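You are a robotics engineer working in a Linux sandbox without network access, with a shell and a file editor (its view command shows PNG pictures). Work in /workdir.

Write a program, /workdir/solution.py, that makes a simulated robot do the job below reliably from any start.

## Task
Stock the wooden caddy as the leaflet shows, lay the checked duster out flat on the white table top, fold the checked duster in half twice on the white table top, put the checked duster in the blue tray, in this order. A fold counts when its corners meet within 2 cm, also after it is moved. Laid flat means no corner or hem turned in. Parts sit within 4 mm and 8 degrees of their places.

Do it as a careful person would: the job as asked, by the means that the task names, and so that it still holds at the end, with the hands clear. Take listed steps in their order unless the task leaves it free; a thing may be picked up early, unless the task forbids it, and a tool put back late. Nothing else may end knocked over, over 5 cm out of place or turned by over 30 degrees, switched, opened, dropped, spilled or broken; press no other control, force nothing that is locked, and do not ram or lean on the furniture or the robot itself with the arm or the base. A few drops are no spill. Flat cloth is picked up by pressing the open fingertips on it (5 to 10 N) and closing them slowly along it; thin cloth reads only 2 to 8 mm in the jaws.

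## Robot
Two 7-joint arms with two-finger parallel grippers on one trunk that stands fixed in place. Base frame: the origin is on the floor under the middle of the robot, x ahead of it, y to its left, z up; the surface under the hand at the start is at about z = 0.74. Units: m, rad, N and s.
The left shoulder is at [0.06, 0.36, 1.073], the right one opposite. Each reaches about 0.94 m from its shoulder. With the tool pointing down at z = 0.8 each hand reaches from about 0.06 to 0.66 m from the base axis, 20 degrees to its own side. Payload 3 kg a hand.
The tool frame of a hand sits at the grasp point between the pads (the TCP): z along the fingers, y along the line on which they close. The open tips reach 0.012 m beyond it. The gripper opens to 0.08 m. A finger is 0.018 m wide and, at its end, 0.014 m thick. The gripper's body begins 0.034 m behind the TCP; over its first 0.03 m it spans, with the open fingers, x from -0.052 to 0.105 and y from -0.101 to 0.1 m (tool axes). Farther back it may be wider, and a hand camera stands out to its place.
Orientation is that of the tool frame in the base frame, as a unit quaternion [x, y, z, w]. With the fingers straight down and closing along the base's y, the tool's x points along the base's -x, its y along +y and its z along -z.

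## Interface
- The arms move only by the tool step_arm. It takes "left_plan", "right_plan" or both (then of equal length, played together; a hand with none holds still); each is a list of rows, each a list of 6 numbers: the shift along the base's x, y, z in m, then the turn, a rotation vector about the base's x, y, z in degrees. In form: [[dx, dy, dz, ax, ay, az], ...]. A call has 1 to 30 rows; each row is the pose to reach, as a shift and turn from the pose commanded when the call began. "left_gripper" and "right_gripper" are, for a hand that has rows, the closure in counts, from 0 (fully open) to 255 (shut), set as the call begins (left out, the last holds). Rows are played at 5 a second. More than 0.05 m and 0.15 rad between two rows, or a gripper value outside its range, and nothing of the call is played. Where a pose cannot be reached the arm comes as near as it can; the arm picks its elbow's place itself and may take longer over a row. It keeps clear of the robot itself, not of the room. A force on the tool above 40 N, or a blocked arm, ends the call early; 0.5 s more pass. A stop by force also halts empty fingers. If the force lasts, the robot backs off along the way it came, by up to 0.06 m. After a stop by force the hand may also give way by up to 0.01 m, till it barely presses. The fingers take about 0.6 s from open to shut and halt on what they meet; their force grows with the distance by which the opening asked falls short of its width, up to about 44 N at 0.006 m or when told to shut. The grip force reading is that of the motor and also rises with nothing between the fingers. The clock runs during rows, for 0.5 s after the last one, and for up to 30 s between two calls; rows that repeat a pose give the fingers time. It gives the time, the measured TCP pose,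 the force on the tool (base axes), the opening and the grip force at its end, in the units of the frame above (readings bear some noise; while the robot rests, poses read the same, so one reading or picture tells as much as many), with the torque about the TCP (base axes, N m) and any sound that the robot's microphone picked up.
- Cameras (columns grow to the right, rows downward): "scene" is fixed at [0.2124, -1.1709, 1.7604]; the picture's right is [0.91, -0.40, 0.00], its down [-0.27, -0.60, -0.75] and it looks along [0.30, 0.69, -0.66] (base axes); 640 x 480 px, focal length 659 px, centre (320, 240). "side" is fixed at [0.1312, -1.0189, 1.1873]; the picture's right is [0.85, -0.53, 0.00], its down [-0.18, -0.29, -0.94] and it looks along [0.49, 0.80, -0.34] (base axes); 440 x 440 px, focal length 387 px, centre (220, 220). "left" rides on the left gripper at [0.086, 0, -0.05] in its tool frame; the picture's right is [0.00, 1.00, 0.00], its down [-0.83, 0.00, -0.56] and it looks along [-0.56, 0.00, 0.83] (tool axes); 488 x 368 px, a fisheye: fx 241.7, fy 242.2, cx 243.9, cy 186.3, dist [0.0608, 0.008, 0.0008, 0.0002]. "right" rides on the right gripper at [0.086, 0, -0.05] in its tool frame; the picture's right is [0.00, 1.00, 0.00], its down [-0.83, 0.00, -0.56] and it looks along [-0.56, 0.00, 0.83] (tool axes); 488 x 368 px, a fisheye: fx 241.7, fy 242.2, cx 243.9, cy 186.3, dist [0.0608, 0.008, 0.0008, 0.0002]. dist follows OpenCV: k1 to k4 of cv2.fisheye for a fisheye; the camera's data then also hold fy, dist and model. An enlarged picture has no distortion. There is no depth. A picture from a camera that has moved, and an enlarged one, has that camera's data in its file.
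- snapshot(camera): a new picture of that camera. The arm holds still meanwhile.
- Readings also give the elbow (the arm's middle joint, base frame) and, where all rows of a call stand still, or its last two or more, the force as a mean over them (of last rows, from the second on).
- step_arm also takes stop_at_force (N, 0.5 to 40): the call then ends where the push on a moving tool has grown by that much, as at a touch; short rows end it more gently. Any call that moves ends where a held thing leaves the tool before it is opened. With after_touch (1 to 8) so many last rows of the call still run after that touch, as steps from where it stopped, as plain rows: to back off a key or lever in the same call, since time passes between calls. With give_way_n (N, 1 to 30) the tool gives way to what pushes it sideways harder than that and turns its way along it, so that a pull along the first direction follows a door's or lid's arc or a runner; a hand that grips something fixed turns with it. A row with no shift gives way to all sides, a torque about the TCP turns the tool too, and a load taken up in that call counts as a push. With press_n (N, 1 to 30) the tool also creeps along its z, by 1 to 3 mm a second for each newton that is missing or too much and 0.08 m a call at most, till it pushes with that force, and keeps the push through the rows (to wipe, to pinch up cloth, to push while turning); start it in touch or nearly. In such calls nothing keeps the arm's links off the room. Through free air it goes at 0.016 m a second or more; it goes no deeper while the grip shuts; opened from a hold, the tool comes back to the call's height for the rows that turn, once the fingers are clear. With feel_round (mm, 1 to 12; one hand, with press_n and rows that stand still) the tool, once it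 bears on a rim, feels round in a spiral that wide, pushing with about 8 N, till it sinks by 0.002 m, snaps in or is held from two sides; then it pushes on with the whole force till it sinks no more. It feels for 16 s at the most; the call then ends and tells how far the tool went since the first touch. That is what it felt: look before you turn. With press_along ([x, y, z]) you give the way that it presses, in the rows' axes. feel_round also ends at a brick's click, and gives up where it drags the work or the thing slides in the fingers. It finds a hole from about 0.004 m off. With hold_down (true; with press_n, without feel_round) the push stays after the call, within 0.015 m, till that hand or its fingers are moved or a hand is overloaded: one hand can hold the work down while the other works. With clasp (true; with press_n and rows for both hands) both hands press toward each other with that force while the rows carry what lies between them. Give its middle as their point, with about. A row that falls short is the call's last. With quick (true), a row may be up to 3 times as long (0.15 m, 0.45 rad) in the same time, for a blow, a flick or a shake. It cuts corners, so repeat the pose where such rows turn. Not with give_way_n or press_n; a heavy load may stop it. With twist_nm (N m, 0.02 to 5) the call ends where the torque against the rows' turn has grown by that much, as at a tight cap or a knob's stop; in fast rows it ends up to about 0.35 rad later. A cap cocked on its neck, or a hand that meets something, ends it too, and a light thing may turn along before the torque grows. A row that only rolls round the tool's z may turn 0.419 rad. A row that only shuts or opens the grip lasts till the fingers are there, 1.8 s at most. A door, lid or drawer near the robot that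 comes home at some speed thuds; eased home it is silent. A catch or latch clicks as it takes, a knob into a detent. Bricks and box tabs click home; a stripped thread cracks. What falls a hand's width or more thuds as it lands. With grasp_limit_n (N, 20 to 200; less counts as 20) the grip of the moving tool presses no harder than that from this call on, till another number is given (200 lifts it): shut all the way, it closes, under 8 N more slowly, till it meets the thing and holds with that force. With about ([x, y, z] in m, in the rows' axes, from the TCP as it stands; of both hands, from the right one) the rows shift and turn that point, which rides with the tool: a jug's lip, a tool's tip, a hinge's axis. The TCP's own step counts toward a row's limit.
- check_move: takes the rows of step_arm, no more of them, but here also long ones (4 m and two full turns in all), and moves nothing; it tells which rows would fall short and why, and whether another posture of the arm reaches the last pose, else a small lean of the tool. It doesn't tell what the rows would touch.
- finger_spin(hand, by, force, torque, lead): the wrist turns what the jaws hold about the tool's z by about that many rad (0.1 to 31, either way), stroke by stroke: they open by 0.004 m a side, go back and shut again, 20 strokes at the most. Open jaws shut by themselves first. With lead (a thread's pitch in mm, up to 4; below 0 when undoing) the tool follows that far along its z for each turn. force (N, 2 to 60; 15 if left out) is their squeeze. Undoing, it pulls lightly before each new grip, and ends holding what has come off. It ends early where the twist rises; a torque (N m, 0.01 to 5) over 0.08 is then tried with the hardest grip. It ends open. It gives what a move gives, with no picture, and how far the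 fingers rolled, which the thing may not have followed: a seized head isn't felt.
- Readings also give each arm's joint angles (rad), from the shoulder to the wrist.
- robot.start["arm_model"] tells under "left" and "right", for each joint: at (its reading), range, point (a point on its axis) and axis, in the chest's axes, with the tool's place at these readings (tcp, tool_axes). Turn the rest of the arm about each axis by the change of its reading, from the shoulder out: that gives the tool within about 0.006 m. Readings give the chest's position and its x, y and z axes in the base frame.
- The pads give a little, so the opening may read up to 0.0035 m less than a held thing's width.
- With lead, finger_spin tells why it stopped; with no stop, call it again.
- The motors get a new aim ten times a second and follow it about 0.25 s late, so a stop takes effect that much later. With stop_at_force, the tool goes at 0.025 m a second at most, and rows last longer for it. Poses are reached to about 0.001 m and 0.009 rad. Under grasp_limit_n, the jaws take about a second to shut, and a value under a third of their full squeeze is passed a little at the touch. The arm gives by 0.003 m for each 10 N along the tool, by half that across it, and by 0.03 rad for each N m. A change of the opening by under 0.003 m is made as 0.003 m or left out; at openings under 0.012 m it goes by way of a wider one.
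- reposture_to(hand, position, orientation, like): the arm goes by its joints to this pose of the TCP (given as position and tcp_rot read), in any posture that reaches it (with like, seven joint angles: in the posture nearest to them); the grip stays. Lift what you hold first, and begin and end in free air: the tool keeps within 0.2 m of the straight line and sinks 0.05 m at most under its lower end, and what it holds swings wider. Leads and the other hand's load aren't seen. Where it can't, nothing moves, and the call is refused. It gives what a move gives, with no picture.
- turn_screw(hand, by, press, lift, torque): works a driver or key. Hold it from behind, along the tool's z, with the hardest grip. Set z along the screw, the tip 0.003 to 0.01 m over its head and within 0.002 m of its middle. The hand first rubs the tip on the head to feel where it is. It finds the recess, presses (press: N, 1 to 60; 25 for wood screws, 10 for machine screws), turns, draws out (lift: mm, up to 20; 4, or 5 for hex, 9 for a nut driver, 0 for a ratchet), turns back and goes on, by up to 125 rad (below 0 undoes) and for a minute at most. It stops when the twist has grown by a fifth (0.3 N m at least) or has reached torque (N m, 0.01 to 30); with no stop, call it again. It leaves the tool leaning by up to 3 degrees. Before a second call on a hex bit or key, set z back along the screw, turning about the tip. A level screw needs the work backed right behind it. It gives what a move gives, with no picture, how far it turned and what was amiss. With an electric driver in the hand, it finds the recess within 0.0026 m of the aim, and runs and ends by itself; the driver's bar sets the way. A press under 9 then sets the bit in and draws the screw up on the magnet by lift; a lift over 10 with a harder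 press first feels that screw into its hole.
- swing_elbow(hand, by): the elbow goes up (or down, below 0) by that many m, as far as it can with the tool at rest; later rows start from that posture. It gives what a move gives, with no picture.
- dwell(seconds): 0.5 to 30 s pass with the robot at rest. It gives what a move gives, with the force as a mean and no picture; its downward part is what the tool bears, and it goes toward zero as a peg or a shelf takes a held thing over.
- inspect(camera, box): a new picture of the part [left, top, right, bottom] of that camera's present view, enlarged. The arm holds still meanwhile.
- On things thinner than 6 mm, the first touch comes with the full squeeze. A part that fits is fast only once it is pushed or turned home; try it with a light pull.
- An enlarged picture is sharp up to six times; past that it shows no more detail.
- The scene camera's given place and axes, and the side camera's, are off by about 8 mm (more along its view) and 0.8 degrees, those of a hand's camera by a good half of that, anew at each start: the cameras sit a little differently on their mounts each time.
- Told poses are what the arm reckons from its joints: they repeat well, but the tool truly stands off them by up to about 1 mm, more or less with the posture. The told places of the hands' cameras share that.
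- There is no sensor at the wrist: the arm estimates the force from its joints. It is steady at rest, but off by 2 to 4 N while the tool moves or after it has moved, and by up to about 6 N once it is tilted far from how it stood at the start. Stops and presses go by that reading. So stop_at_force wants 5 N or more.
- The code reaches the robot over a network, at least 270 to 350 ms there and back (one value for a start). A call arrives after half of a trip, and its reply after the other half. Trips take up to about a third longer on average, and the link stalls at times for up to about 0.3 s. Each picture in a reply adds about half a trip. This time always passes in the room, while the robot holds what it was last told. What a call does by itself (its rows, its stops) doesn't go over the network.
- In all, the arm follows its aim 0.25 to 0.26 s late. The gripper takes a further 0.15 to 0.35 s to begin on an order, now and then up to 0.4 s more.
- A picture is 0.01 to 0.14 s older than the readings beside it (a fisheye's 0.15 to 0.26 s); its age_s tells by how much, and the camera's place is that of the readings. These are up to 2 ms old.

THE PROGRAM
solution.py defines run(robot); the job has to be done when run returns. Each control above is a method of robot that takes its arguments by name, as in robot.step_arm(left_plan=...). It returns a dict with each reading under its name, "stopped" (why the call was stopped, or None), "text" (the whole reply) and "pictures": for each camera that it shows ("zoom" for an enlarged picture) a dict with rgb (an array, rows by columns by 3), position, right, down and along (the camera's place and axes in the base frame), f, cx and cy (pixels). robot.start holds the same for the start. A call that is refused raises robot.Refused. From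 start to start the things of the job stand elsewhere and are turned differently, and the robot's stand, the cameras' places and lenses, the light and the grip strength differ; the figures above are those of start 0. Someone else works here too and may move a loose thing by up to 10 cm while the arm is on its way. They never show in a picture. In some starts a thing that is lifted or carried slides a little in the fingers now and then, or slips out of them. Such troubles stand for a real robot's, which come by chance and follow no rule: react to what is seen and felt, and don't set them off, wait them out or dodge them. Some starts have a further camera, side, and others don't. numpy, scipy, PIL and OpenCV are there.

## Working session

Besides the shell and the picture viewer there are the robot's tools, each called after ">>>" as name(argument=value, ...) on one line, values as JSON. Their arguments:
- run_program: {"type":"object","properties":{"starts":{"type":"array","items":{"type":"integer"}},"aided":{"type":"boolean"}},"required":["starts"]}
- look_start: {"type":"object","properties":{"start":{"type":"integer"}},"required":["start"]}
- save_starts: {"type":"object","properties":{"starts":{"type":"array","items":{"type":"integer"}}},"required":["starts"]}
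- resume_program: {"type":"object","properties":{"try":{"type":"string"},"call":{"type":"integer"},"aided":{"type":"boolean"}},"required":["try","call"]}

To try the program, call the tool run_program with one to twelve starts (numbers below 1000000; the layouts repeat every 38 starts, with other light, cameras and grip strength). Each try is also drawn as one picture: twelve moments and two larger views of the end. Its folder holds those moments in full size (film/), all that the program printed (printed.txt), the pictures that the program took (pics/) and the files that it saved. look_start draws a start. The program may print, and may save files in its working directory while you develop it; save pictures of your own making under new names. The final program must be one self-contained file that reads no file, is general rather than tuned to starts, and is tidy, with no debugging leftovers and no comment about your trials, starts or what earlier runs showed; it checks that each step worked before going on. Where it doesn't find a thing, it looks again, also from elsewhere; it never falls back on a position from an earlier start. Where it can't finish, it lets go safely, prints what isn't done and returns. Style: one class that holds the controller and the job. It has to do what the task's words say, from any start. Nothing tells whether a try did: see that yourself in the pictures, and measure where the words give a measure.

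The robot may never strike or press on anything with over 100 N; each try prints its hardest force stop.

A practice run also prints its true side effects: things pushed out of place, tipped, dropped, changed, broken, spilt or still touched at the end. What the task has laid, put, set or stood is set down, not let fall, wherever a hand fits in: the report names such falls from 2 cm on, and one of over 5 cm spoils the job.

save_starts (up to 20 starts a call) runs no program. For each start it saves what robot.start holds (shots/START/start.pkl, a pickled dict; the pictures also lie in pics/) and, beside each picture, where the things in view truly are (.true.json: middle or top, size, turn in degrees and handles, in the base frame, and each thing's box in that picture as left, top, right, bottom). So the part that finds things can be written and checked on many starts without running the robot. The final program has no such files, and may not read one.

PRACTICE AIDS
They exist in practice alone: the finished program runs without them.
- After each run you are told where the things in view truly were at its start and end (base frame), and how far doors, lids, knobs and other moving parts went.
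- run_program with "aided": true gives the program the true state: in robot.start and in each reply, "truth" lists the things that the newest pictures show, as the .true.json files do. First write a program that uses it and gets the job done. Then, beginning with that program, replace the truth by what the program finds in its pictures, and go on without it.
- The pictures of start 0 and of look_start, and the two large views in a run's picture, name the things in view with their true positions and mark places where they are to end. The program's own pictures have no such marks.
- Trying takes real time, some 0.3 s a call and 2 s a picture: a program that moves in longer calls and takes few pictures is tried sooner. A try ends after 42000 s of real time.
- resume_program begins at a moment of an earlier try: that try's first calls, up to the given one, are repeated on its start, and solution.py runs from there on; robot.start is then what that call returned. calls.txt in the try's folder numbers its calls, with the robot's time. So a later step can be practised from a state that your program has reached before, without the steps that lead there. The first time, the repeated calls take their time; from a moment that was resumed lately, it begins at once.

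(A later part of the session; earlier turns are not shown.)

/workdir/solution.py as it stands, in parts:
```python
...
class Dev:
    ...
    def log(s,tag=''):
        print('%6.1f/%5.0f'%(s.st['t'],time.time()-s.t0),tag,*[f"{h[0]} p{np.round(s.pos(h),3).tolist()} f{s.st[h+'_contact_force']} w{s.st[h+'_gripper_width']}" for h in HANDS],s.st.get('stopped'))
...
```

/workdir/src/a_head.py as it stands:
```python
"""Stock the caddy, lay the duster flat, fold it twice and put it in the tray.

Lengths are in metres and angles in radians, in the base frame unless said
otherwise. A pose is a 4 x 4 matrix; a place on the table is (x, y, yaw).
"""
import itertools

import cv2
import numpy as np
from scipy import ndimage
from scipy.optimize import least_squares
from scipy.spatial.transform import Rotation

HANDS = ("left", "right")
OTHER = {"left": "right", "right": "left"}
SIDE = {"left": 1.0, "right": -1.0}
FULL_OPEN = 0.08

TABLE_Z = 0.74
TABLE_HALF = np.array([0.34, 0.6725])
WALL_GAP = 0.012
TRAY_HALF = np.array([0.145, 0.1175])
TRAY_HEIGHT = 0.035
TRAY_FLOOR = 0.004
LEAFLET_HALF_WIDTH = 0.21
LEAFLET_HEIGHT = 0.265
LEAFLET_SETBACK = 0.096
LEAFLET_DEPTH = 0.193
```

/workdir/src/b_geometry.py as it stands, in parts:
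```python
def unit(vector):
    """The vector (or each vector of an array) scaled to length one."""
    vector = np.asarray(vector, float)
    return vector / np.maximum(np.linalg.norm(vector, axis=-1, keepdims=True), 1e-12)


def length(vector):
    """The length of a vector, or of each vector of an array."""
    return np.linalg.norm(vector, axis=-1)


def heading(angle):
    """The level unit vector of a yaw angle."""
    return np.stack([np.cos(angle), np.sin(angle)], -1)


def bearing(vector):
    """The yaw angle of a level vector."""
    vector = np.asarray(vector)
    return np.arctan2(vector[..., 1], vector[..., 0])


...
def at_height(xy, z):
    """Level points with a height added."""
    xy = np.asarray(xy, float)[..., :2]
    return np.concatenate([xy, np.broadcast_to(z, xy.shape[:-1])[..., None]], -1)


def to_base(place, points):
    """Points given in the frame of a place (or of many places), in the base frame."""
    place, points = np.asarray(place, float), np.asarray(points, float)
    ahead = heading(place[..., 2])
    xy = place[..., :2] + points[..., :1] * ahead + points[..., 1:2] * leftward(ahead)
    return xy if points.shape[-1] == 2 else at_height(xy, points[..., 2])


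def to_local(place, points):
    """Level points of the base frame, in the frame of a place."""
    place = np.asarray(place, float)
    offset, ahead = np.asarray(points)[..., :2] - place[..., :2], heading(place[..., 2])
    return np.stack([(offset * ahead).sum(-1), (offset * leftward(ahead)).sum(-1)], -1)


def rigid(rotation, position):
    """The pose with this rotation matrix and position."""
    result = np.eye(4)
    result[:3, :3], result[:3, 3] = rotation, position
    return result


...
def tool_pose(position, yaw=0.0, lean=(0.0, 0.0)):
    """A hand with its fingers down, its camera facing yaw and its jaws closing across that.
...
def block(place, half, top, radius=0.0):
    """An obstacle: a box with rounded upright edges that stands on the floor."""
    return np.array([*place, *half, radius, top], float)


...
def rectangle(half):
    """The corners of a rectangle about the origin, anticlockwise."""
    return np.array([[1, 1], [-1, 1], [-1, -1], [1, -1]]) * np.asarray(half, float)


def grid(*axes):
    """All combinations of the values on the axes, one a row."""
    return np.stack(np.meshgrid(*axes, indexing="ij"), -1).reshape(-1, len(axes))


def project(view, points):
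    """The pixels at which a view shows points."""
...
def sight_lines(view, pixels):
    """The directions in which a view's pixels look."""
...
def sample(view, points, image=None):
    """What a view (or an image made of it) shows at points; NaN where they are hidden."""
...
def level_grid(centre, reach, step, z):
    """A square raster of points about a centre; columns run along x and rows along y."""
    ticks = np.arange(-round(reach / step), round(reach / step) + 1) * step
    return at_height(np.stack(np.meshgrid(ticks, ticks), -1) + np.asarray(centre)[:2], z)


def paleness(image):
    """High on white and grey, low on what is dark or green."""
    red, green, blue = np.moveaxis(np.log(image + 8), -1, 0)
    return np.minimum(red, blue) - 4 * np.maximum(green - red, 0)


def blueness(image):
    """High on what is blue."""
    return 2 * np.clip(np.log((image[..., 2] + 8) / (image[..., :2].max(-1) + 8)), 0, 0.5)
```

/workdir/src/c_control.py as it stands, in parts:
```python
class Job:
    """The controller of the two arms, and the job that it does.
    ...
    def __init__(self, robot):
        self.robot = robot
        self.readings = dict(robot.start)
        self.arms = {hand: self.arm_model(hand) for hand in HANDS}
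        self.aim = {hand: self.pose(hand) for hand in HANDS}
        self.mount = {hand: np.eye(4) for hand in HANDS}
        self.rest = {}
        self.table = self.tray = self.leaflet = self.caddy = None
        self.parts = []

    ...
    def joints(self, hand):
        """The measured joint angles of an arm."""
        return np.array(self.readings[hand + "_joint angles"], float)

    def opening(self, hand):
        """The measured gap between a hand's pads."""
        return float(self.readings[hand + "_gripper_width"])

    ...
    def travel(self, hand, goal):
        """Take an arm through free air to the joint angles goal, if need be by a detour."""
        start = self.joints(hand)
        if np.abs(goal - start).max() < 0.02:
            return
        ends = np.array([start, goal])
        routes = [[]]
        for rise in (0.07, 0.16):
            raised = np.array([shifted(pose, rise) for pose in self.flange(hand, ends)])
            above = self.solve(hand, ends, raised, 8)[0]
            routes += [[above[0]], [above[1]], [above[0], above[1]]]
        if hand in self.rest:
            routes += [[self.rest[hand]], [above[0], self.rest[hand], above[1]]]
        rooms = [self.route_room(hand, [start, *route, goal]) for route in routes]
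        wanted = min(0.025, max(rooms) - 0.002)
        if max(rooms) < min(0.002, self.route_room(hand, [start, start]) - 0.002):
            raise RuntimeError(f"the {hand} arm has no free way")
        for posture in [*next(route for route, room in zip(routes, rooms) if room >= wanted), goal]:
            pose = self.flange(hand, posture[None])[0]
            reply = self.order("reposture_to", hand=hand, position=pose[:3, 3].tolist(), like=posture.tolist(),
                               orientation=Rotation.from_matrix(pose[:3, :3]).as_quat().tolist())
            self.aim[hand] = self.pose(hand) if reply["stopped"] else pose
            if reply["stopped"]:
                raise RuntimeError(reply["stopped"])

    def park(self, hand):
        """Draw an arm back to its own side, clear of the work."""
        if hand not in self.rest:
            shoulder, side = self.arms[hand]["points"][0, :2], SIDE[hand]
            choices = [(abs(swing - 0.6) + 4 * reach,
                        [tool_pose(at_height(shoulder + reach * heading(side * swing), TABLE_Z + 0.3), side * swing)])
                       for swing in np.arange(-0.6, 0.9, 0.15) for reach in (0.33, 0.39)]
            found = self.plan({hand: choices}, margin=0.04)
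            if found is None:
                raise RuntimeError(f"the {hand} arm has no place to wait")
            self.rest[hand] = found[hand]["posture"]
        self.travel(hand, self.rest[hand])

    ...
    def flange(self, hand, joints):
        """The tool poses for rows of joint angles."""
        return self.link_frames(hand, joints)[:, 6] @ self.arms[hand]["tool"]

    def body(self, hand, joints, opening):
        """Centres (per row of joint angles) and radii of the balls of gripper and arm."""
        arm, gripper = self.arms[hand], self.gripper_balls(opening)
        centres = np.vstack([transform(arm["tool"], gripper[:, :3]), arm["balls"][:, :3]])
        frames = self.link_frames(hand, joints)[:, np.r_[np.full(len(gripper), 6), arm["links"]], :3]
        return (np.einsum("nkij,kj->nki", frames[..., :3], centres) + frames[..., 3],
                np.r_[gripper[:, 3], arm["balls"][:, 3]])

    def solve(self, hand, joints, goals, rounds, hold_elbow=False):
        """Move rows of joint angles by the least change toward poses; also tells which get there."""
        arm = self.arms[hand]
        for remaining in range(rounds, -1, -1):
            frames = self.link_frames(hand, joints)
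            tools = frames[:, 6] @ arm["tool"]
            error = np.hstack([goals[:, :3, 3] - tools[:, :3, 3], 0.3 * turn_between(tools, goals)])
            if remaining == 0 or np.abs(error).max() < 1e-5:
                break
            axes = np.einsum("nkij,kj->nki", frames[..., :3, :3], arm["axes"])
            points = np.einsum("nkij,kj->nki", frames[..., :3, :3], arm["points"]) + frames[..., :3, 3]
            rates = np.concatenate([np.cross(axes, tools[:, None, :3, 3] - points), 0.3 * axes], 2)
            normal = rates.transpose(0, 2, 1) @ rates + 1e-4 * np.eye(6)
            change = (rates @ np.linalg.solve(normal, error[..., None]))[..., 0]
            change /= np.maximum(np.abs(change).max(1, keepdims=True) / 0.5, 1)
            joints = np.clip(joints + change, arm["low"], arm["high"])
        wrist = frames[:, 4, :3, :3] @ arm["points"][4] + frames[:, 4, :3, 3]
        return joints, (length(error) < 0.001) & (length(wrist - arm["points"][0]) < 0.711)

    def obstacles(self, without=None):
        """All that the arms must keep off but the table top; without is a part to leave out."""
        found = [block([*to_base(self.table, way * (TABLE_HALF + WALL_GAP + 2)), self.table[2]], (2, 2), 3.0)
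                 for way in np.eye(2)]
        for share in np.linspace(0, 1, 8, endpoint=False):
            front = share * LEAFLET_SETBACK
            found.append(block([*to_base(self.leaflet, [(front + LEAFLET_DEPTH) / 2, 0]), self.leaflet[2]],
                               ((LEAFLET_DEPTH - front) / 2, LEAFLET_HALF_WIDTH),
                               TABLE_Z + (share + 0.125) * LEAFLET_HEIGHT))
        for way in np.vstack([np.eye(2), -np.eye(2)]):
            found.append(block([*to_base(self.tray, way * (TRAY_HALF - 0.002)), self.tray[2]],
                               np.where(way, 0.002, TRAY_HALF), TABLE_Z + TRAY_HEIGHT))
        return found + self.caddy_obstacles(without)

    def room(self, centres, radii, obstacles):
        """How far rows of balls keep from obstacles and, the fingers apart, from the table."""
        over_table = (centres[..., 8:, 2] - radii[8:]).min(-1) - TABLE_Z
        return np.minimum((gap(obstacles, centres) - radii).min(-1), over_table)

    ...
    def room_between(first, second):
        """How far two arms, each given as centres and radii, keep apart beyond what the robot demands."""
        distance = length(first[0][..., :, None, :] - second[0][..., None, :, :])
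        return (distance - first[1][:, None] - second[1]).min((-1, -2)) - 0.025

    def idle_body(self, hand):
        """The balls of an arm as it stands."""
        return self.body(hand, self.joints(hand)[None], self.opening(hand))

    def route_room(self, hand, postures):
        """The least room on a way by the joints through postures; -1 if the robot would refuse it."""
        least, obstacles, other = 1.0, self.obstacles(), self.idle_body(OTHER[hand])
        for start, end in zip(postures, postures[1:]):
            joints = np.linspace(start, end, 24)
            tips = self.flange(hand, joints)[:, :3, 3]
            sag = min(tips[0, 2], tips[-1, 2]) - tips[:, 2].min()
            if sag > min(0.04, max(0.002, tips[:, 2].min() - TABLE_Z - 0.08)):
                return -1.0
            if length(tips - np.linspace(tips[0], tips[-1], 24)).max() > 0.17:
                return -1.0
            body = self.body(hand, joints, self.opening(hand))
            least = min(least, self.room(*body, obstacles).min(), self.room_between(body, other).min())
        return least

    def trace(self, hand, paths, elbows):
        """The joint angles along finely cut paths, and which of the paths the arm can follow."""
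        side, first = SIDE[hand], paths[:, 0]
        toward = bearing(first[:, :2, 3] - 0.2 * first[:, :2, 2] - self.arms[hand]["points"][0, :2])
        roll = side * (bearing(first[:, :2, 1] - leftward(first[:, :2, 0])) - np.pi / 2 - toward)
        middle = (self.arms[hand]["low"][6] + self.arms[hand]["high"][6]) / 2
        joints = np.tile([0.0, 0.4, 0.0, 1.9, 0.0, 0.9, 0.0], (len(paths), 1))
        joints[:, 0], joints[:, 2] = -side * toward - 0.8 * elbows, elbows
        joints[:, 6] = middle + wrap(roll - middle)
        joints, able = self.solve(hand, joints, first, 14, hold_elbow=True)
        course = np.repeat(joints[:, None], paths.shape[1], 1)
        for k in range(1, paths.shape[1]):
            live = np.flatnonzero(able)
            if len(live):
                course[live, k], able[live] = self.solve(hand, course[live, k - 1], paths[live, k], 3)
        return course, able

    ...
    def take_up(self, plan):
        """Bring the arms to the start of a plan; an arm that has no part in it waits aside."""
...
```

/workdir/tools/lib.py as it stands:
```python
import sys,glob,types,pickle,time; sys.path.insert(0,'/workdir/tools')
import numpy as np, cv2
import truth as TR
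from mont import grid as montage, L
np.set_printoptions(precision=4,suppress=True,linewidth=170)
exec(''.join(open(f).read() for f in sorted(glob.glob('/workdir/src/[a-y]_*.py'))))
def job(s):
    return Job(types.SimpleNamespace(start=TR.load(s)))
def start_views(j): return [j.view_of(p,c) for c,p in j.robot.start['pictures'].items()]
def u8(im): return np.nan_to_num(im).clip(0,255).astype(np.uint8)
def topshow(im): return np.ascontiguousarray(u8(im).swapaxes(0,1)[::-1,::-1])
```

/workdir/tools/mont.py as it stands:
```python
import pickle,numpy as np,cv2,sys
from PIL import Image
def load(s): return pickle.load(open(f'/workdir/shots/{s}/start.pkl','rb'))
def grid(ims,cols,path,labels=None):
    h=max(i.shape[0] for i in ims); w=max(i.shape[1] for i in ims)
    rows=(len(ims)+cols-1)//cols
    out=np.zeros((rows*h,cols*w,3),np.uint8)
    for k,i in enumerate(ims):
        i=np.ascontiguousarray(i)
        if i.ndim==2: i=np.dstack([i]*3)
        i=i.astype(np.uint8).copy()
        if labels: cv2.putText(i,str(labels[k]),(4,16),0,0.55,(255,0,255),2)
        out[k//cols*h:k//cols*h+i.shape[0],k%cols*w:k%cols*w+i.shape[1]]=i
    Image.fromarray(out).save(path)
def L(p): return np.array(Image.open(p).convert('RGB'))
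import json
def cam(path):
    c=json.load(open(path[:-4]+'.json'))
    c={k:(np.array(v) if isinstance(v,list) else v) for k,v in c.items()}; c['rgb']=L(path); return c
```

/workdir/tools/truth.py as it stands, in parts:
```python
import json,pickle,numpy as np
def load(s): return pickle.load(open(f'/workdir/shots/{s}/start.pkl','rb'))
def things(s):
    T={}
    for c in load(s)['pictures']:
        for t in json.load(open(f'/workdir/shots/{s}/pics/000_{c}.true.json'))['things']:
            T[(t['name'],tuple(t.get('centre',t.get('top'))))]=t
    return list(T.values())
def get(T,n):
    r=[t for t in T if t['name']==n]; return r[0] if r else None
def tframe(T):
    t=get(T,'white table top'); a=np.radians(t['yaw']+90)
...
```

View /workdir/view/a.png

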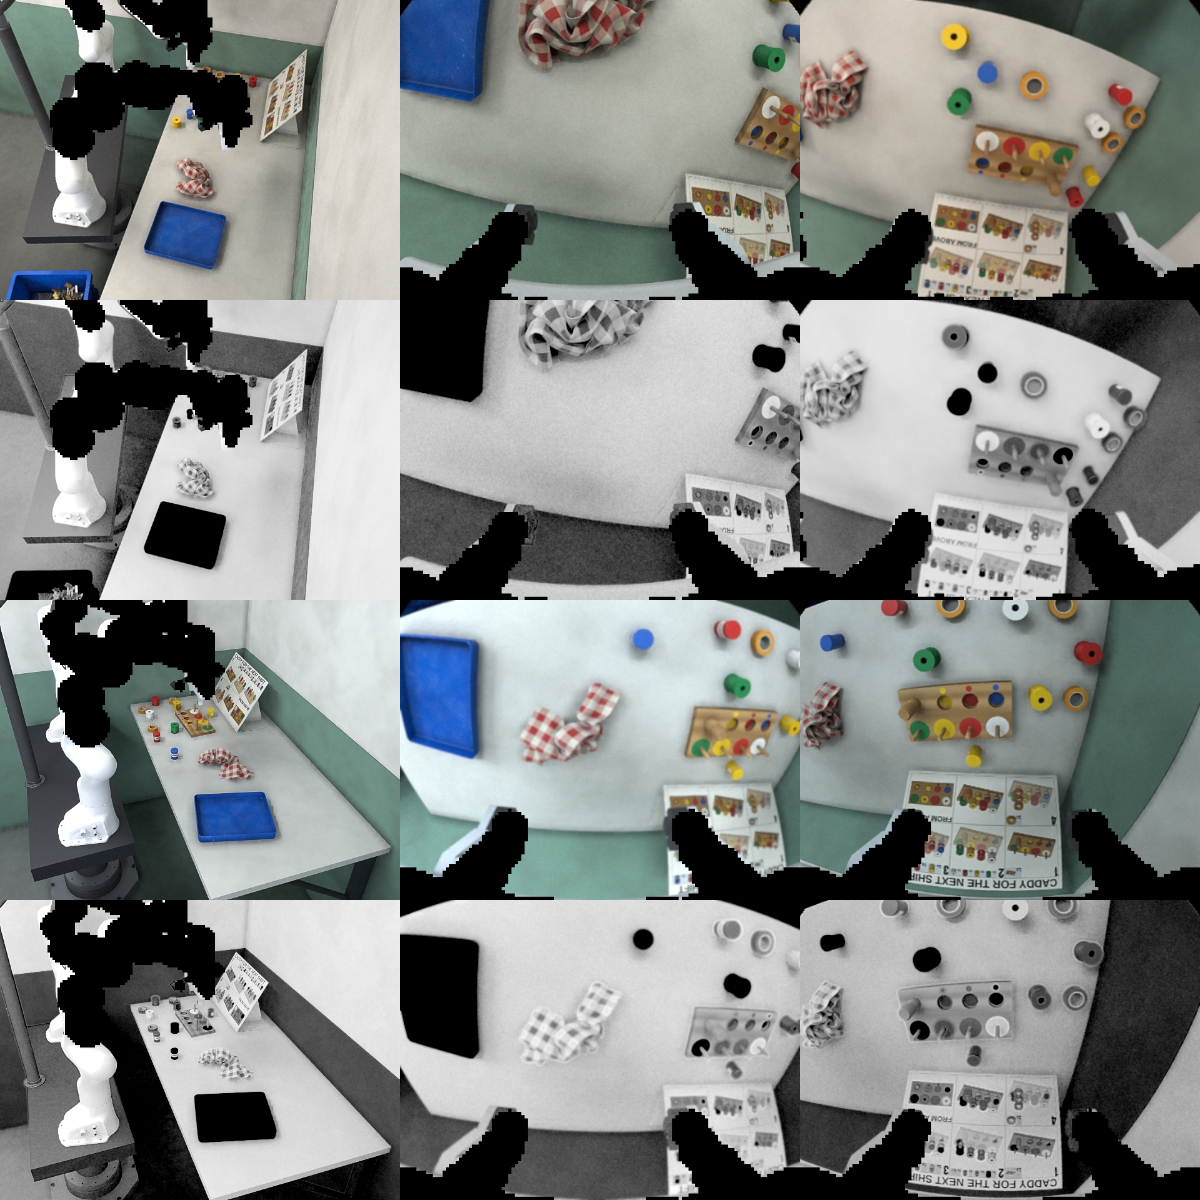

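```bash
cd /workdir && cat > src/d_see.py <<'E'
    # ------------------------------------------------------------ seeing

    def view_of(self, picture, camera):
        """A white-balanced picture with its camera's data, the robot's own parts blanked out as NaN."""
        image = picture["rgb"].astype(np.float32)
        if camera not in self.gains:
            pixels = image[::4, ::4].reshape(-1, 3)
            pale = pixels[(pixels.min(1) > 0.72 * pixels.max(1)) & (pixels.max(1) < 250)]
            self.gains[camera] = 170 / np.median(pale[pale[:, 0] >= np.percentile(pale[:, 0], 35)], 0)
        told = rigid(np.transpose([picture[axis] for axis in ("right", "down", "along")]), picture["position"])
        view = {"camera": camera, "told": told, "frame": told, "tool": self.pose(camera) if camera in HANDS else None,
                "focal": np.array([picture["f"], picture.get("fy", picture["f"])]),
                "centre": np.array([picture["cx"], picture["cy"]]) - 0.5, "dist": picture.get("dist"),
                "image": image * self.gains[camera]}
        view["whole"] = view["image"].copy()
        self.remount(view)
        rows, columns = image.shape[:2]
        lines = sight_lines(view, np.stack(np.meshgrid(np.arange(1.5, columns, 4), np.arange(1.5, rows, 4)), -1))
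        hidden = np.zeros(lines.shape[:2], bool)
        for hand in HANDS:
            centres, radii = self.idle_body(hand)
            offsets, radii = centres[0] - view["frame"][:3, 3], 1.15 * radii + 0.003
            apart = length(offsets) > np.maximum(1.2 * radii, 0.06)
            widths = np.sqrt(1 - (radii[apart] / length(offsets[apart])) ** 2)
            hidden |= (lines @ unit(offsets[apart]).T > widths).any(-1)
        hidden = cv2.resize(hidden.astype(np.uint8), (columns, rows), interpolation=cv2.INTER_NEAREST)
        blank = ndimage.binary_dilation(ndimage.binary_erosion(image.max(-1) == 0, iterations=2), iterations=6)
        view["image"][(hidden > 0) | blank] = np.nan
        return view

    def remount(self, view):
        """Set a hand camera's view to where that camera is known to sit."""
        if view["tool"] is not None:
            view["frame"] = view["tool"] @ self.mount[view["camera"]] @ np.linalg.inv(view["tool"]) @ view["told"]

    def look(self, camera):
        """A new view from a camera."""
        return self.view_of(self.order("snapshot", camera=camera)["pictures"][camera], camera)

    def viewpoints(self, hand, target, height, yaw=None, slant=0.3):
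        """Choices of poses whose camera, height above a point, sees it from about slant off the vertical."""
        outward = bearing(target[:2] - self.arms[hand]["points"][0, :2])
        wanted = self.table[2] if yaw is None else yaw
        choices = []
        for turn, extra, tilt in grid([0, -0.4, 0.4, -0.8, 0.8], [0, 0.15, 0.3, 0.45], [0, 0.25, 0.5]):
            ahead = heading(wanted + turn)
            eye = at_height(target[:2] - height * np.tan(slant + extra) * ahead, TABLE_Z + height)
            pose = tool_pose(eye, wanted + turn, tilt * heading(outward) + (slant + extra - 0.45) * ahead)
            pose[:3, 3] -= pose[:3, :3] @ CAMERA_SEAT
            choices.append((abs(turn) + 3 * extra + 3 * tilt, [pose]))
        return choices

    def look_at(self, target, height, hands=HANDS, margin=0.025, **how):
        """A view of a point of the table from the hand camera that gets there best, or None."""
        plans = [self.plan({hand: self.viewpoints(hand, target, height, **how)}, margin=margin) for hand in hands]
        costs = [plan[hand]["cost"] + length(target[:2] - self.arms[hand]["points"][0, :2]) if plan else np.inf
                 for hand, plan in zip(hands, plans)]
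        if not np.isfinite(min(costs)):
            return None
        self.take_up(plans[np.argmin(costs)])
        return self.look(hands[np.argmin(costs)])

    @staticmethod
    def track_features(views, centre):
        """The pixels (views x features, NaN if lost) of small features of the things about a centre."""
        step, level = 0.001, TABLE_Z + 0.025
        raster = level_grid(centre, 0.26, step, level)
        pictures, valid = [], []
        for view in views:
            grey = np.log(sample(view, raster)[..., 1] + 15)
            seen = np.isfinite(grey)
            grey = np.where(seen, grey, np.nanmean(grey))
            detail = cv2.GaussianBlur(grey, (0, 0), 1.0) - cv2.GaussianBlur(grey, (0, 0), 8.0)
            pictures.append(np.clip(128 + 110 * detail, 0, 255).astype(np.uint8))
            valid.append(ndimage.minimum_filter(seen, 25, mode="constant").astype(np.uint8))
        first = cv2.goodFeaturesToTrack(pictures[0], 250, 0.05, 8, mask=valid[0], blockSize=9)
        if first is None:
            raise RuntimeError("the camera shows nothing to take its bearings by")
        tracks = [first[:, 0]]
        for picture, seen in zip(pictures[1:], valid[1:]):
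            there, found, _ = cv2.calcOpticalFlowPyrLK(pictures[0], picture, first, None, winSize=(15, 15), maxLevel=3)
            back, _, _ = cv2.calcOpticalFlowPyrLK(picture, pictures[0], there, None, winSize=(15, 15), maxLevel=3)
            good = (found[:, 0] > 0) & (length(back - first)[:, 0] < 0.3)
            good &= ndimage.map_coordinates(seen, there[:, 0, ::-1].T, order=0) > 0
            tracks.append(np.where(good[:, None], there[:, 0], np.nan))
        tracks = np.array(tracks)
        tracks = tracks[:, np.isfinite(tracks[..., 0]).sum(0) >= 4]
        return np.array([project(view, at_height(raster[0, 0, :2] + step * track, level))
                         for view, track in zip(views, tracks)])

    def fit_mount(self, hand, views, pixels):
        """Shift and turn a hand's camera till its sight lines to each feature meet. Gives their median miss."""
        seen = np.isfinite(pixels[..., 0])

        def misses(change):
            turn = Rotation.from_rotvec(change[3:]).as_matrix()
            self.mount[hand] = rigid(turn, change[:3] + CAMERA_SEAT - turn @ CAMERA_SEAT)
            for view in views:
                self.remount(view)
            lines = np.array([sight_lines(view, np.nan_to_num(row)) for view, row in zip(views, pixels)])
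            eyes = np.array([view["frame"][:3, 3] for view in views])[:, None, :, None]
            across = (np.eye(3) - lines[..., None] * lines[..., None, :]) * seen[..., None, None]
            points = np.linalg.solve(across.sum(0) + 1e-9 * np.eye(3), (across @ eyes).sum(0))
            return (across @ unit((points - eyes)[..., 0])[..., None])[..., 0][seen]

        best = least_squares(lambda change: np.r_[misses(change).ravel(), 0.2 * change], np.zeros(6),
                             loss="cauchy", f_scale=0.001, x_scale=0.005, diff_step=None, max_nfev=30)
        return np.median(length(misses(best.x)))

    def calibrate(self, hand, centre):
        """Learn how a hand's camera sits on its mount, from views of the things about a centre."""
        outward = bearing(centre - self.arms[hand]["points"][0, :2])
        views = [self.look_at(centre, height, [hand], 0.05, yaw=outward + turn, slant=slant)
                 for turn, height, slant in ((0.0, 0.27, 0.15), (-0.8, 0.22, 0.1), (-1.6, 0.28, 0.1), (0.0, 0.34, 0.25),
                                             (0.8, 0.22, 0.1), (1.6, 0.28, 0.1), (0.0, 0.2, 0.0))]
        views = [view for view in views if view is not None]
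        self.saved[hand] = (views, centre)

    @staticmethod
    def fit_outline(views, feature, corners, places, blur, finest=0.005):
        """The place at which a flat shape stands out best from its surroundings in a feature.

        The search begins at places, about blur apart. Gives the place and each side's contrast.
        """
        images = [feature(view["image"]) for view in views]
        sides = np.roll(corners, -1, 0) - corners
        edge = corners[:, None] + np.linspace(0.05, 0.95, 12)[:, None] * sides[:, None]
        inward = unit(np.roll(sides, -1, 0))[:, None]
        swing = 1 / length(corners[:, :2]).max()
        while True:
            inner, outer = (to_base(places[:, None, None], edge + way * blur * inward) for way in (1, -1))
            steps = np.array([sample(view, inner, image) - sample(view, outer, image)
                              for view, image in zip(views, images)])
            contrast = np.nansum(np.clip(steps / 0.4, -1, 1), (0, 3)) / (np.isfinite(steps).sum((0, 3)) + 4)
            order = np.argsort(-contrast.sum(1))
            if blur < finest:
                return places[order[0]], contrast[order[0]]
            blur /= 1.6
            nearby = grid(*[np.linspace(-1.0, 1.0, 4)] * 3) * [blur, blur, blur * swing]
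            places = (places[order[:16], None] + nearby).reshape(-1, 3)

    def find_table(self, views, finest):
        """Find the table. Tells whether its end at the wall and its front edge were seen."""
        places = grid(np.arange(0.45, 1.0, 0.05), np.arange(-0.8, 0.8, 0.05), np.arange(-0.8, 0.8, 0.07))
        top = at_height(rectangle(TABLE_HALF), TABLE_Z)
        self.table, contrast = self.fit_outline(views, paleness, top, places, 0.05, finest)
        self.contrast = contrast
        return contrast[0] > 0.15 and contrast[1] + contrast[3] > 0.5

    def find_leaflet(self, views):
        """Find the leaning card of the leaflet; if it is not made out, all the back of the table is avoided."""
        card = at_height(rectangle((LEAFLET_SETBACK / 2, LEAFLET_HALF_WIDTH)) + [LEAFLET_SETBACK / 2, 0],
                         TABLE_Z + LEAFLET_HEIGHT * np.array([1, 0, 0, 1]))
        places = self.on_table(np.arange(0.04, 0.18, 0.015), np.arange(-0.5, 0.5, 0.015), np.arange(-0.3, 0.31, 0.075))
        place, contrast = self.fit_outline(views, paleness, card, places, 0.012)
        self.contrast = contrast
        self.leaflet = place if contrast.sum() > 0.5 else None

    def find_tray(self, views):
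        """Find the tray by its rim. Tells whether it was seen."""
        rim = at_height(rectangle(TRAY_HALF), TABLE_Z + TRAY_HEIGHT)
        places = self.on_table(np.arange(-0.27, 0.28, 0.03), np.arange(-0.6, 0.61, 0.03), np.arange(-1.5, 1.6, 0.2))
        place, contrast = self.fit_outline(views, blueness, rim, places, 0.03)
        self.contrast = contrast
        if contrast.sum() > 1:
            self.tray = place
        return contrast.sum() > 1

    def on_table(self, depths, widths, yaws):
        """A raster of places given in the table's frame, in the base frame."""
        return to_base(self.table, grid(depths, widths, yaws)) + [0, 0, self.table[2]]

    def busiest_spot(self, hand, views):
        """The spot in easy reach of a hand about which the views show the most coloured detail."""
        raster = level_grid(self.table, 0.75, 0.005, TABLE_Z + 0.02)
        local = to_local(self.table, raster)
        inside = (np.abs(local) < TABLE_HALF - 0.03).all(-1) & (local[..., 0] < 0.05)
        detail = []
        for view in views:
            picture = sample(view, raster)
            warmth = np.maximum(picture[..., 0] - picture[..., 2], 0)
            detail.append(np.nan_to_num(np.hypot(*np.gradient(warmth)), nan=-1.0))
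        busy = ndimage.gaussian_filter(np.clip(np.max(detail, 0), 0, 30) * inside, 14)
        distance = length(raster[..., :2] - self.arms[hand]["points"][0, :2])
        ease = np.exp(-((distance - 0.52) / 0.2) ** 2) * (local[..., 1] < TABLE_HALF[1] - 0.3) * (local[..., 0] < -0.1)
        return raster[np.unravel_index(np.argmax(busy * ease), busy.shape)][:2]

    def survey(self):
        """Views from above of the whole front of the table."""
        views = [self.look_at(to_base(self.table, [-0.12, along]), 0.36, margin=0.04)
                 for along in (-0.38, -0.05, 0.2, 0.36, 0.5)]
        return [view for view in views if view is not None]

    def get_bearings(self):
        """Find the furniture and calibrate the hand cameras."""
        views = [self.view_of(picture, camera) for camera, picture in self.robot.start["pictures"].items()]
        if not self.find_table(views, 0.015):
            raise RuntimeError("the table was not found")
        for hand in HANDS:
            self.park(hand)
        for hand in HANDS:
            self.calibrate(hand, self.busiest_spot(hand, [view for view in views if view["camera"] in HANDS]))
        self.saved["survey"] = self.survey()

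    def caddy_obstacles(self, without):
        return [block(self.table, TABLE_HALF, TABLE_Z + 0.08)]

E
python3 - <<'E'
import re
p='/workdir/src/c_control.py'; s=open(p).read()
s=s.replace("        self.rest = {}\n","        self.rest, self.gains, self.saved = {}, {}, {}\n")
s=s.replace("""        for share in np.linspace(0, 1, 8, endpoint=False):
            front""","""        if self.leaflet is None:
            found.append(block([*to_base(self.table, [0.22, 0]), self.table[2]], (0.12, TABLE_HALF[1]),
                               TABLE_Z + LEAFLET_HEIGHT))
        for share in np.linspace(0, 1, 8, endpoint=False) if self.leaflet is not None else ():
            front""")
s=s.replace("for way in np.vstack([np.eye(2), -np.eye(2)]):","for way in np.vstack([np.eye(2), -np.eye(2)]) if self.tray is not None else ():")
s=s.replace(", hold_elbow=False","").replace(", hold_elbow=True","")
open(p,'w').write(s)
p='/workdir/src/a_head.py'; s=open(p).read()
s=s.replace("FULL_OPEN = 0.08\n","FULL_OPEN = 0.08\nCAMERA_SEAT = np.array([0.086, 0.0, -0.05])\n")
open(p,'w').write(s)
E
cat > dev/hook.py <<'E'
import sys, time, pickle, traceback
def setup(robot):
    sys.stdout=open('log.txt','w',buffering=1); np.set_printoptions(precision=4,suppress=True,linewidth=200)
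    job=Job(robot); job.t0=time.time(); job.ncall=0; job.truth={}
    order=job.order
    def logged(control,**a):
        r=order(control,**a); job.ncall+=1
        for t in r.get('truth') or []: job.truth[t['name']]=t
        if r.get('truth'): job.truths=r['truth']
        H=[h for h in HANDS if h+'_plan' in a or a.get('hand')==h]
        print('#%d %.1f/%.0f'%(job.ncall,job.readings['t'],time.time()-job.t0),control[:4],a.get('camera',''),*[f"{h[0]} n{len(a.get(h+'_plan',[]))} p{job.readings[h+'_position']} f{job.readings[h+'_contact_force']} w{job.opening(h)}" for h in H],
              'dq %.2f'%np.abs(job.joints(a['hand'])-a['like']).max() if 'like' in a else '',*[k for k in a if k in('press_n','stop_at_force','feel_round')],r.get('stopped') or '')
        return r
    job.order=logged
    return job
def pack(x):
    if isinstance(x,dict): return {k:(v.astype(np.float16) if k=='image' else pack(v)) for k,v in x.items() if k!='whole'}
    if isinstance(x,(list,tuple)): return [pack(v) for v in x]
    return x
def dump(name,x): pickle.dump(pack(x),open(name+'.pkl','wb'))
E
cat > dev/r1.py <<'E'
def run(robot):
    job=setup(robot)
    try: job.get_bearings()
    except Exception: traceback.print_exc(file=sys.stdout)
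    job.saved['table']=job.table; dump('saved',job.saved)
E
cat > tools/build.sh <<'E'
#!/bin/bash
cd /workdir; cat src/[a-y]_*.py "$@" > solution.py; python3 -c "import ast;ast.parse(open('solution.py').read())"
E
chmod +x tools/build.sh; tools/build.sh dev/hook.py dev/r1.py
cat >> tools/lib.py <<'E'
def unpack(x):
    if isinstance(x,dict): return {k:(v.astype(np.float32) if k=='image' else unpack(v)) for k,v in x.items()}
    if isinstance(x,(list,tuple)): return [unpack(v) for v in x]
    return x
def undump(p): return unpack(pickle.load(open(p,'rb')))
class Fake:
    """kinematic stand-in for the robot"""
    class Refused(Exception): pass
    def __init__(s,n): s.start=TR.load(n); s.job=None; s.n=0
    def put(s,h,q):
        T=s.job.flange(h,q[None])[0]; return {h+'_position':T[:3,3],h+'_tcp_rot':Rotation.from_matrix(T[:3,:3]).as_quat(),h+'_joint angles':q,'stopped':None,'text':''}
    def reposture_to(s,hand,like,**k): s.n+=1; return s.put(hand,np.array(like))
    def snapshot(s,camera): return {'pictures':{camera:s.start['pictures'][camera]}}
    def step_arm(s,**a):
        r={}
        for h in HANDS:
            if h+'_plan' in a:
                q=s.job.joints(h)[None]; T=s.job.aim[h]
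                for row in a[h+'_plan']:
                    q,ok=s.job.solve(h,q,rigid(Rotation.from_rotvec(row[3:],degrees=True).as_matrix()@T[:3,:3],T[:3,3]+row[:3])[None],3)
                r.update(s.put(h,q[0]))
                if h+'_gripper' in a: r[h+'_gripper_width']=max(0.003,0.08*(1-a[h+'_gripper']/255))
        return r
def fake(n):
    r=Fake(n); r.job=Job(r); return r.job
E
cat > /tmp/t2.py <<'E'
exec(open('/workdir/tools/lib.py').read())
for s in range(38):
    j=fake(s); t=time.time(); del j.robot.start['pictures']['side' if 'side' in j.robot.start['pictures'] else 'scene']
    try: j.get_bearings()
    except RuntimeError as e: print('ERR',e)
    t=time.time()-t
    T=TR.things(s); tb=TR.get(T,'white table top')
    def err(p,c,yaw,per=np.pi): 
        q=np.array([*c[:2],np.radians(yaw+90)]); return np.round([*to_local(q,p[:2])*1000,np.degrees((p[2]-q[2]+per/2)%per-per/2)],1)
    print(s,'%.1f'%t,err(j.table,tb['top'],tb['yaw']),np.round(j.contrast,2),j.robot.n,[len(v[0]) if k in HANDS else len(v) for k,v in j.saved.items()])
E
python3 /tmp/t2.py
```

```text
0 3.0 [-1.3 13.2  0.5] [0.72 0.76 0.42 0.43] 23 [7, 7, 5]
1 2.9 [-0.5 -2.   1.3] [0.57 0.36 0.71 0.54] 23 [7, 7, 5]
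ERR the right arm has no free way
2 1.4 [-4.6  5.7 -0.5] [0.73 0.85 0.56 0.24] 10 [7]
3 3.0 [ -6.2 -16.1   0.7] [0.37 0.8  0.69 0.14] 23 [7, 7, 5]
4 2.8 [ -4.5 -22.    1.3] [0.37 0.82 0.49 0.45] 23 [7, 7, 5]
5 2.8 [-7.8 11.   1.2] [0.65 0.76 0.74 0.57] 23 [7, 7, 5]
6 2.7 [ -2.3 -21.   -0.2] [0.24 0.78 0.33 0.68] 23 [7, 7, 5]
7 2.8 [-30.3   2.1   0.6] [0.51 0.72 0.57 0.35] 23 [7, 7, 5]
8 2.9 [  0.3 -10.    0.6] [0.75 0.86 0.8  0.42] 23 [7, 7, 5]
9 2.7 [ -4.1 -25.3   1.5] [0.3  0.85 0.75 0.6 ] 23 [7, 7, 5]
10 2.8 [-6.7 13.4  1.3] [0.59 0.75 0.27 0.56] 24 [7, 7, 5]
11 2.8 [-5.  -4.7 -0.6] [0.57 0.81 0.64 0.41] 23 [7, 7, 5]
12 3.0 [ 2.  -0.6  0.5] [ 0.5   0.8  -0.01  0.64] 23 [7, 7, 5]
13 3.0 [-0.1  0.1 -0.7] [0.61 0.82 0.79 0.53] 23 [7, 7, 5]
14 3.0 [-15.6 -29.4   0.1] [0.38 0.78 0.5  0.36] 23 [7, 7, 5]
15 2.7 [-7.  13.8  0.1] [0.71 0.79 0.69 0.29] 23 [7, 7, 5]
ERR the left arm has no place to wait
16 0.3 [ -12.9 -441.1   -0.4] [0.25 0.67 0.   0.59] 0 []
17 2.8 [-9.6 -4.2  0.7] [0.43 0.79 0.69 0.31] 23 [7, 7, 5]
18 2.8 [-4.9 18.5  0.4] [0.8  0.67 0.48 0.34] 23 [7, 7, 5]
19 2.8 [ -9.8 -20.6   0.7] [0.43 0.79 0.8  0.55] 23 [7, 7, 5]
20 2.7 [-18.8   1.9   0.1] [0.32 0.84 0.75 0.18] 23 [7, 7, 5]
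21 2.7 [-7.2  6.6  1.4] [0.52 0.8  0.66 0.41] 23 [7, 7, 5]
22 2.9 [2.6 1.1 0. ] [0.3  0.76 0.73 0.41] 23 [7, 7, 5]
23 3.0 [-10.9  -9.7   0.4] [0.26 0.73 0.6  0.54] 23 [7, 7, 5]
24 2.9 [-0.1 15.4  1.8] [0.39 0.75 0.5  0.35] 23 [7, 7, 5]
25 3.0 [-7.3 -3.9  0.6] [0.44 0.8  0.52 0.07] 23 [7, 7, 5]
ERR the right arm has no free way
26 1.4 [-4.6 -4.9  0.7] [0.38 0.68 0.55 0.51] 10 [7]
ERR the right arm has no free way
27 1.3 [-13.1 -38.4  -0.1] [0.52 0.73 0.76 0.33] 10 [7]
28 2.8 [-3.5  5.9  0.2] [0.66 0.87 0.46 0.59] 23 [7, 7, 5]
29 2.9 [ 2.3 -6.7  0.5] [0.47 0.56 0.67 0.6 ] 23 [7, 7, 5]
30 2.8 [-9.9 -3.7  0. ] [0.27 0.76 0.69 0.58] 23 [7, 7, 5]
31 2.8 [-12.8 -14.4  -0.5] [0.46 0.71 0.43 0.38] 23 [7, 7, 5]
32 2.8 [-4.9 13.4  0.4] [0.66 0.74 0.63 0.41] 23 [7, 7, 5]
33 2.8 [0.3 6.2 0.5] [0.54 0.62 0.64 0.28] 23 [7, 7, 5]
34 2.6 [ -6.6 -11.6  -0.5] [0.29 0.8  0.76 0.44] 23 [7, 7, 5]
35 2.5 [-4.2 -9.2 -0.1] [0.5  0.85 0.55 0.31] 23 [7, 7, 5]
ERR the right arm has no free way
36 1.3 [-0.4  5.9 -0.3] [0.62 0.83 0.75 0.58] 10 [7]
37 2.7 [-10.3  -4.3  -0.3] [0.41 0.79 0.61 0.49] 23 [7, 7, 5]
```

```bash
cd /workdir && python3 - <<'E'
p='/workdir/src/c_control.py'; s=open(p).read()
a=s.index("        for posture in [*next(route"); b=s.index("    def park(")
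s=s[:a]+'''        for posture in [*next(route for route, room in zip(routes, rooms) if room >= wanted), goal]:
            self.reposture(hand, posture)

    def reposture(self, hand, posture):
        """Turn an arm's joints evenly to a posture, in two legs if the tool would swing wide."""
        joints = np.linspace(self.joints(hand), posture, 13)
        poses = self.flange(hand, joints)
        tips = poses[:, :3, 3]
        if (min(tips[[0, -1], 2]) - tips[:, 2].min() > 0.035
                or length(tips - np.linspace(tips[0], tips[-1], 13)).max() > 0.15):
            self.reposture(hand, joints[6])
        reply = self.order("reposture_to", hand=hand, position=tips[-1].tolist(), like=posture.tolist(),
                           orientation=Rotation.from_matrix(poses[-1, :3, :3]).as_quat().tolist())
        self.aim[hand] = self.pose(hand) if reply["stopped"] else poses[-1]
        if reply["stopped"]:
            raise RuntimeError(reply["stopped"])

'''+s[b:]
a=s.index("    def route_room("); b=s.index("    def trace(")
s=s[:a]+'''    def route_room(self, hand, postures):
        """The least room on a way by the joints through postures."""
        joints = np.vstack([np.linspace(start, end, 24) for start, end in zip(postures, postures[1:])])
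        centres, radii = body = self.body(hand, joints, self.opening(hand))
        return min(self.room(*body, self.obstacles()).min(), (centres[..., 2] - radii).min() - TABLE_Z,
                   self.room_between(body, self.idle_body(OTHER[hand])).min())

'''+s[b:]
open(p,'w').write(s)
p='/workdir/src/b_geometry.py'; s=open(p).read()
a=s.index("def paleness"); b=s.index("def blueness")
s=s[:a]+'''def lightness(image):
    """High on the table and on most things on it, low on the green walls and the dark floor."""
    red, green, blue = np.moveaxis(np.log(image + 8), -1, 0)
    return np.maximum(red, blue) - 5 * np.clip(np.minimum(green - red, 3 * (green - blue)), 0, 0.2)


'''+s[b:]
open(p,'w').write(s)
p='/workdir/src/d_see.py'; s=open(p).read()
s=s.replace("paleness","lightness")
open(p,'w').write(s)
E
python3 /tmp/t2.py | awk '{printf "%s | ", $0; if (NR%2==0) print ""}'; tools/build.sh dev/hook.py dev/r1.py
```

```text
0 2.8 [-1.3 13.2  1.1] [0.76 0.76 0.39 0.42] 23 [7, 7, 5] | 1 2.7 [-24.9  -4.5   1.5] [0.5  0.68 0.51 0.37] 23 [7, 7, 5] | 
2 2.7 [-5.8  1.5 -0.5] [0.52 0.83 0.77 0.31] 24 [7, 7, 5] | 3 2.7 [ -4.2 -13.   -0.3] [0.39 0.73 0.68 0.21] 23 [7, 7, 5] | 
4 2.7 [ -4.9 -35.    0.7] [0.21 0.82 0.56 0.29] 23 [7, 7, 5] | 5 2.6 [-6.  11.   0.7] [0.63 0.78 0.74 0.56] 23 [7, 7, 5] | 
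6 2.6 [-1.9 -7.8 -0.1] [0.3  0.79 0.33 0.65] 23 [7, 7, 5] | 7 2.7 [-29.7 -14.2   0.7] [0.34 0.69 0.77 0.36] 23 [7, 7, 5] | 
8 2.9 [-12.4 -15.9   1.3] [0.7  0.81 0.8  0.56] 23 [7, 7, 5] | 9 2.8 [ -0.4 -24.6   1.1] [0.37 0.87 0.75 0.56] 23 [7, 7, 5] | 
10 2.8 [-3.9 15.1  0.8] [0.63 0.73 0.22 0.54] 24 [7, 7, 5] | 11 2.6 [-8.4 -5.7  0.7] [0.49 0.84 0.64 0.41] 23 [7, 7, 5] | 
12 2.7 [0.8 7.5 0.5] [0.56 0.8  0.02 0.59] 23 [7, 7, 5] | 13 2.6 [ 2.9 -0.8 -0.1] [0.38 0.84 0.73 0.7 ] 24 [7, 7, 5] | 
14 2.9 [ -1.1 -21.1  -0.2] [0.25 0.44 0.56 0.7 ] 23 [7, 7, 5] | 15 2.6 [-7.  13.6 -0.2] [0.74 0.78 0.69 0.27] 23 [7, 7, 5] | 
ERR the left arm has no place to wait | 16 0.3 [ -12.6 -441.1   -0.3] [0.27 0.67 0.   0.58] 0 [] | 
17 2.8 [-9.5 -7.1  0.5] [0.39 0.8  0.71 0.33] 23 [7, 7, 5] | 18 2.7 [-4.9 18.5  0.1] [0.81 0.67 0.53 0.32] 24 [7, 7, 5] | 
19 2.7 [ -6.4 -21.3   0.9] [0.4  0.79 0.83 0.59] 24 [7, 7, 5] | 20 2.8 [-19.1   2.1   0.2] [0.31 0.81 0.72 0.23] 23 [7, 7, 5] | 
21 2.8 [-10.   -1.7   0.7] [0.3  0.87 0.76 0.43] 23 [7, 7, 5] | 22 2.8 [ 2.6  1.1 -0.1] [0.3  0.75 0.73 0.42] 23 [7, 7, 5] | 
23 2.8 [-10.9  -9.7   0.4] [0.33 0.73 0.6  0.52] 24 [7, 7, 5] | 24 2.7 [-4.  11.1  1.6] [0.37 0.73 0.5  0.3 ] 23 [7, 7, 5] | 
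25 2.7 [-3.4 -6.4  1.4] [0.5  0.75 0.49 0.17] 23 [7, 7, 5] | 26 2.6 [-17.7  -3.1   0. ] [0.54 0.78 0.56 0.27] 25 [7, 7, 5] | 
27 2.6 [-16.1 -37.6  -0.5] [0.54 0.7  0.79 0.24] 24 [7, 7, 5] | 28 2.6 [-2.9 -2.2  0.2] [0.5  0.87 0.69 0.62] 23 [7, 7, 5] | 
29 2.9 [-2.6 -4.1  0.8] [0.54 0.67 0.67 0.42] 24 [7, 7, 5] | 30 2.8 [-9.7 -3.7  0. ] [0.33 0.76 0.69 0.56] 23 [7, 7, 5] | 
31 2.9 [ -9.8 -14.2  -0.3] [0.47 0.71 0.43 0.41] 23 [7, 7, 5] | 32 2.8 [-5.5 10.1  0.2] [0.62 0.71 0.65 0.39] 24 [7, 7, 5] | 
33 2.8 [-7.8  8.9  1.1] [0.55 0.84 0.57 0.12] 23 [7, 7, 5] | 34 2.7 [ -6.6 -11.6  -0.5] [0.31 0.8  0.76 0.47] 23 [7, 7, 5] | 
35 2.6 [-4.2 -9.2 -0.1] [0.49 0.83 0.53 0.28] 23 [7, 7, 5] | 36 2.7 [ 1.2  6.1 -0.3] [0.63 0.83 0.73 0.62] 24 [7, 7, 5] | 
37 2.8 [-10.3  -4.3  -0.3] [0.42 0.78 0.61 0.48] 23 [7, 7, 5] | 
```

```bash
cd /workdir && python3 - <<'E'
p='/workdir/src/d_see.py'; s=open(p).read()
a=s.index("    def find_table"); b=s.index("    def find_leaflet")
s=s[:a]+'''    def find_table(self, views, finest):
        """Find the table as the largest light area. Tells whether its edges bear that out."""
        step = 0.01
        raster = level_grid((0.7, 0.0), 1.5, step, TABLE_Z)
        light = [np.clip(4 * (lightness(sample(view, raster)) - 4.4), -2, 1) for view in views]
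        votes = np.nan_to_num(np.fmin.reduce(light), nan=0.1).astype(np.float32)
        middle, size = (len(raster) - 1) / 2, tuple(np.round(2 * TABLE_HALF / step).astype(int).tolist())
        guesses = []
        for yaw in np.arange(-0.9, 0.9, 0.03):
            turned = cv2.warpAffine(votes, cv2.getRotationMatrix2D((middle, middle), np.degrees(yaw), 1), votes.shape)
            _, score, _, spot = cv2.minMaxLoc(cv2.blur(turned, size, borderType=cv2.BORDER_CONSTANT))
            guesses.append((score, *to_base((0.7, 0.0, yaw), step * (np.array(spot) - middle)), yaw))
        places = max(guesses)[1:] + grid(*[np.linspace(-0.06, 0.06, 7)] * 3)
        top = at_height(rectangle(TABLE_HALF), TABLE_Z)
        self.table, contrast = self.fit_outline(views, lightness, top, places, 0.03, finest)
        self.contrast = contrast
        return max(contrast[0], contrast[2]) > 0.15 and contrast[1] + contrast[3] > 0.5

'''+s[b:]
s=s.replace("self.find_table(views, 0.015)","self.find_table(views, 0.02)")
open(p,'w').write(s)
E
python3 /tmp/t2.py | cut -d']' -f1,2 | awk '{printf "%s | ", $0; if (NR%3==0) print ""}'; tools/build.sh dev/hook.py dev/r1.py
```

```text
0 2.7 [ 5.7 -6.3  0.6] [0.52 0.76 0.73 0.61 | 1 2.6 [-13.2  -9.3   0.7] [0.53 0.81 0.69 0.52 | 2 2.6 [-2.5  6.9 -0.6] [0.77 0.85 0.83 0.39 | 
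3 2.9 [  0.7 -11.   -0.7] [0.68 0.74 0.69 0.49 | 4 2.7 [ -3.9 -18.5   1.7] [0.3  0.82 0.5  0.46 | 5 2.5 [-5.4 11.4  1.3] [0.66 0.76 0.72 0.67 | 
6 2.5 [-3.3 -4.2 -0.7] [0.62 0.76 0.33 0.65 | 7 2.7 [-32.   -7.8   1. ] [0.61 0.75 0.73 0.35 | 8 2.7 [-18.8 -15.6   1.6] [0.76 0.83 0.79 0.59 | 
9 2.5 [ -0.4 -29.8   0.5] [0.53 0.87 0.71 0.55 | 10 2.8 [-2.9 19.8  1. ] [0.7  0.8  0.27 0.68 | 11 2.6 [-8.6  0.7  1.2] [0.71 0.85 0.64 0.44 | 
12 2.7 [ 4.7 -5.8 -0.3] [0.64 0.8  0.2  0.67 | 13 2.6 [ 7.5 -0.6 -0.1] [0.57 0.84 0.8  0.65 | 14 2.7 [ -2.3 -13.   -0.3] [0.29 0.69 0.56 0.67 | 
15 2.5 [-2.9 10.3  1. ] [0.82 0.83 0.69 0.44 | 16 2.7 [-5.5 -6.4 -0.6] [0.52 0.78 0.   0.4  | 17 2.6 [-8.1  0.5  0.4] [0.53 0.81 0.71 0.43 | 
18 2.5 [ 0.1 -2.8  0.3] [0.6  0.67 0.81 0.58 | 19 2.5 [ -2.3 -15.9   0.3] [0.57 0.79 0.83 0.67 | 20 2.6 [-21.3   8.3   0.3] [0.49 0.85 0.72 0.21 | 
21 2.6 [-4.2 10.4  1. ] [0.61 0.86 0.76 0.61 | 22 2.6 [5.  5.1 0.6] [0.44 0.87 0.7  0.46 | 23 2.7 [-15.4   4.   -0.2] [0.71 0.73 0.6  0.5  | 
24 2.6 [-4.  19.3  1.4] [0.52 0.71 0.56 0.44 | 25 2.8 [ 2.3 -2.3  1.5] [0.78 0.77 0.51 0.3  | 26 2.6 [-8.3 -6.2  0.6] [0.62 0.79 0.56 0.59 | 
27 2.6 [-18.5 -33.8  -1.2] [0.6  0.82 0.8  0.28 | 28 2.5 [ 1.6  6.6 -0.3] [0.7  0.86 0.69 0.59 | 29 2.8 [-0.5  0.3  0.8] [0.68 0.67 0.67 0.71 | 
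30 2.7 [-5.8  8.8 -0.3] [0.66 0.76 0.7  0.64 | 31 2.8 [-7.4 -8.2  0.3] [0.66 0.71 0.43 0.47 | 32 2.8 [0.1 8.7 0.1] [0.63 0.83 0.65 0.43 | 
33 2.6 [-3.2 12.2  1.2] [0.67 0.84 0.64 0.3  | 34 2.5 [ 1.7 -9.3 -0.7] [0.54 0.74 0.76 0.6  | 35 2.5 [ -1.9 -17.    0.1] [0.38 0.85 0.7  0.39 | 
36 2.6 [-8.5  7.4  1.1] [0.8  0.82 0.72 0.58 | 37 2.7 [-4.7 -1.2 -0.3] [0.51 0.79 0.62 0.66 | 
```

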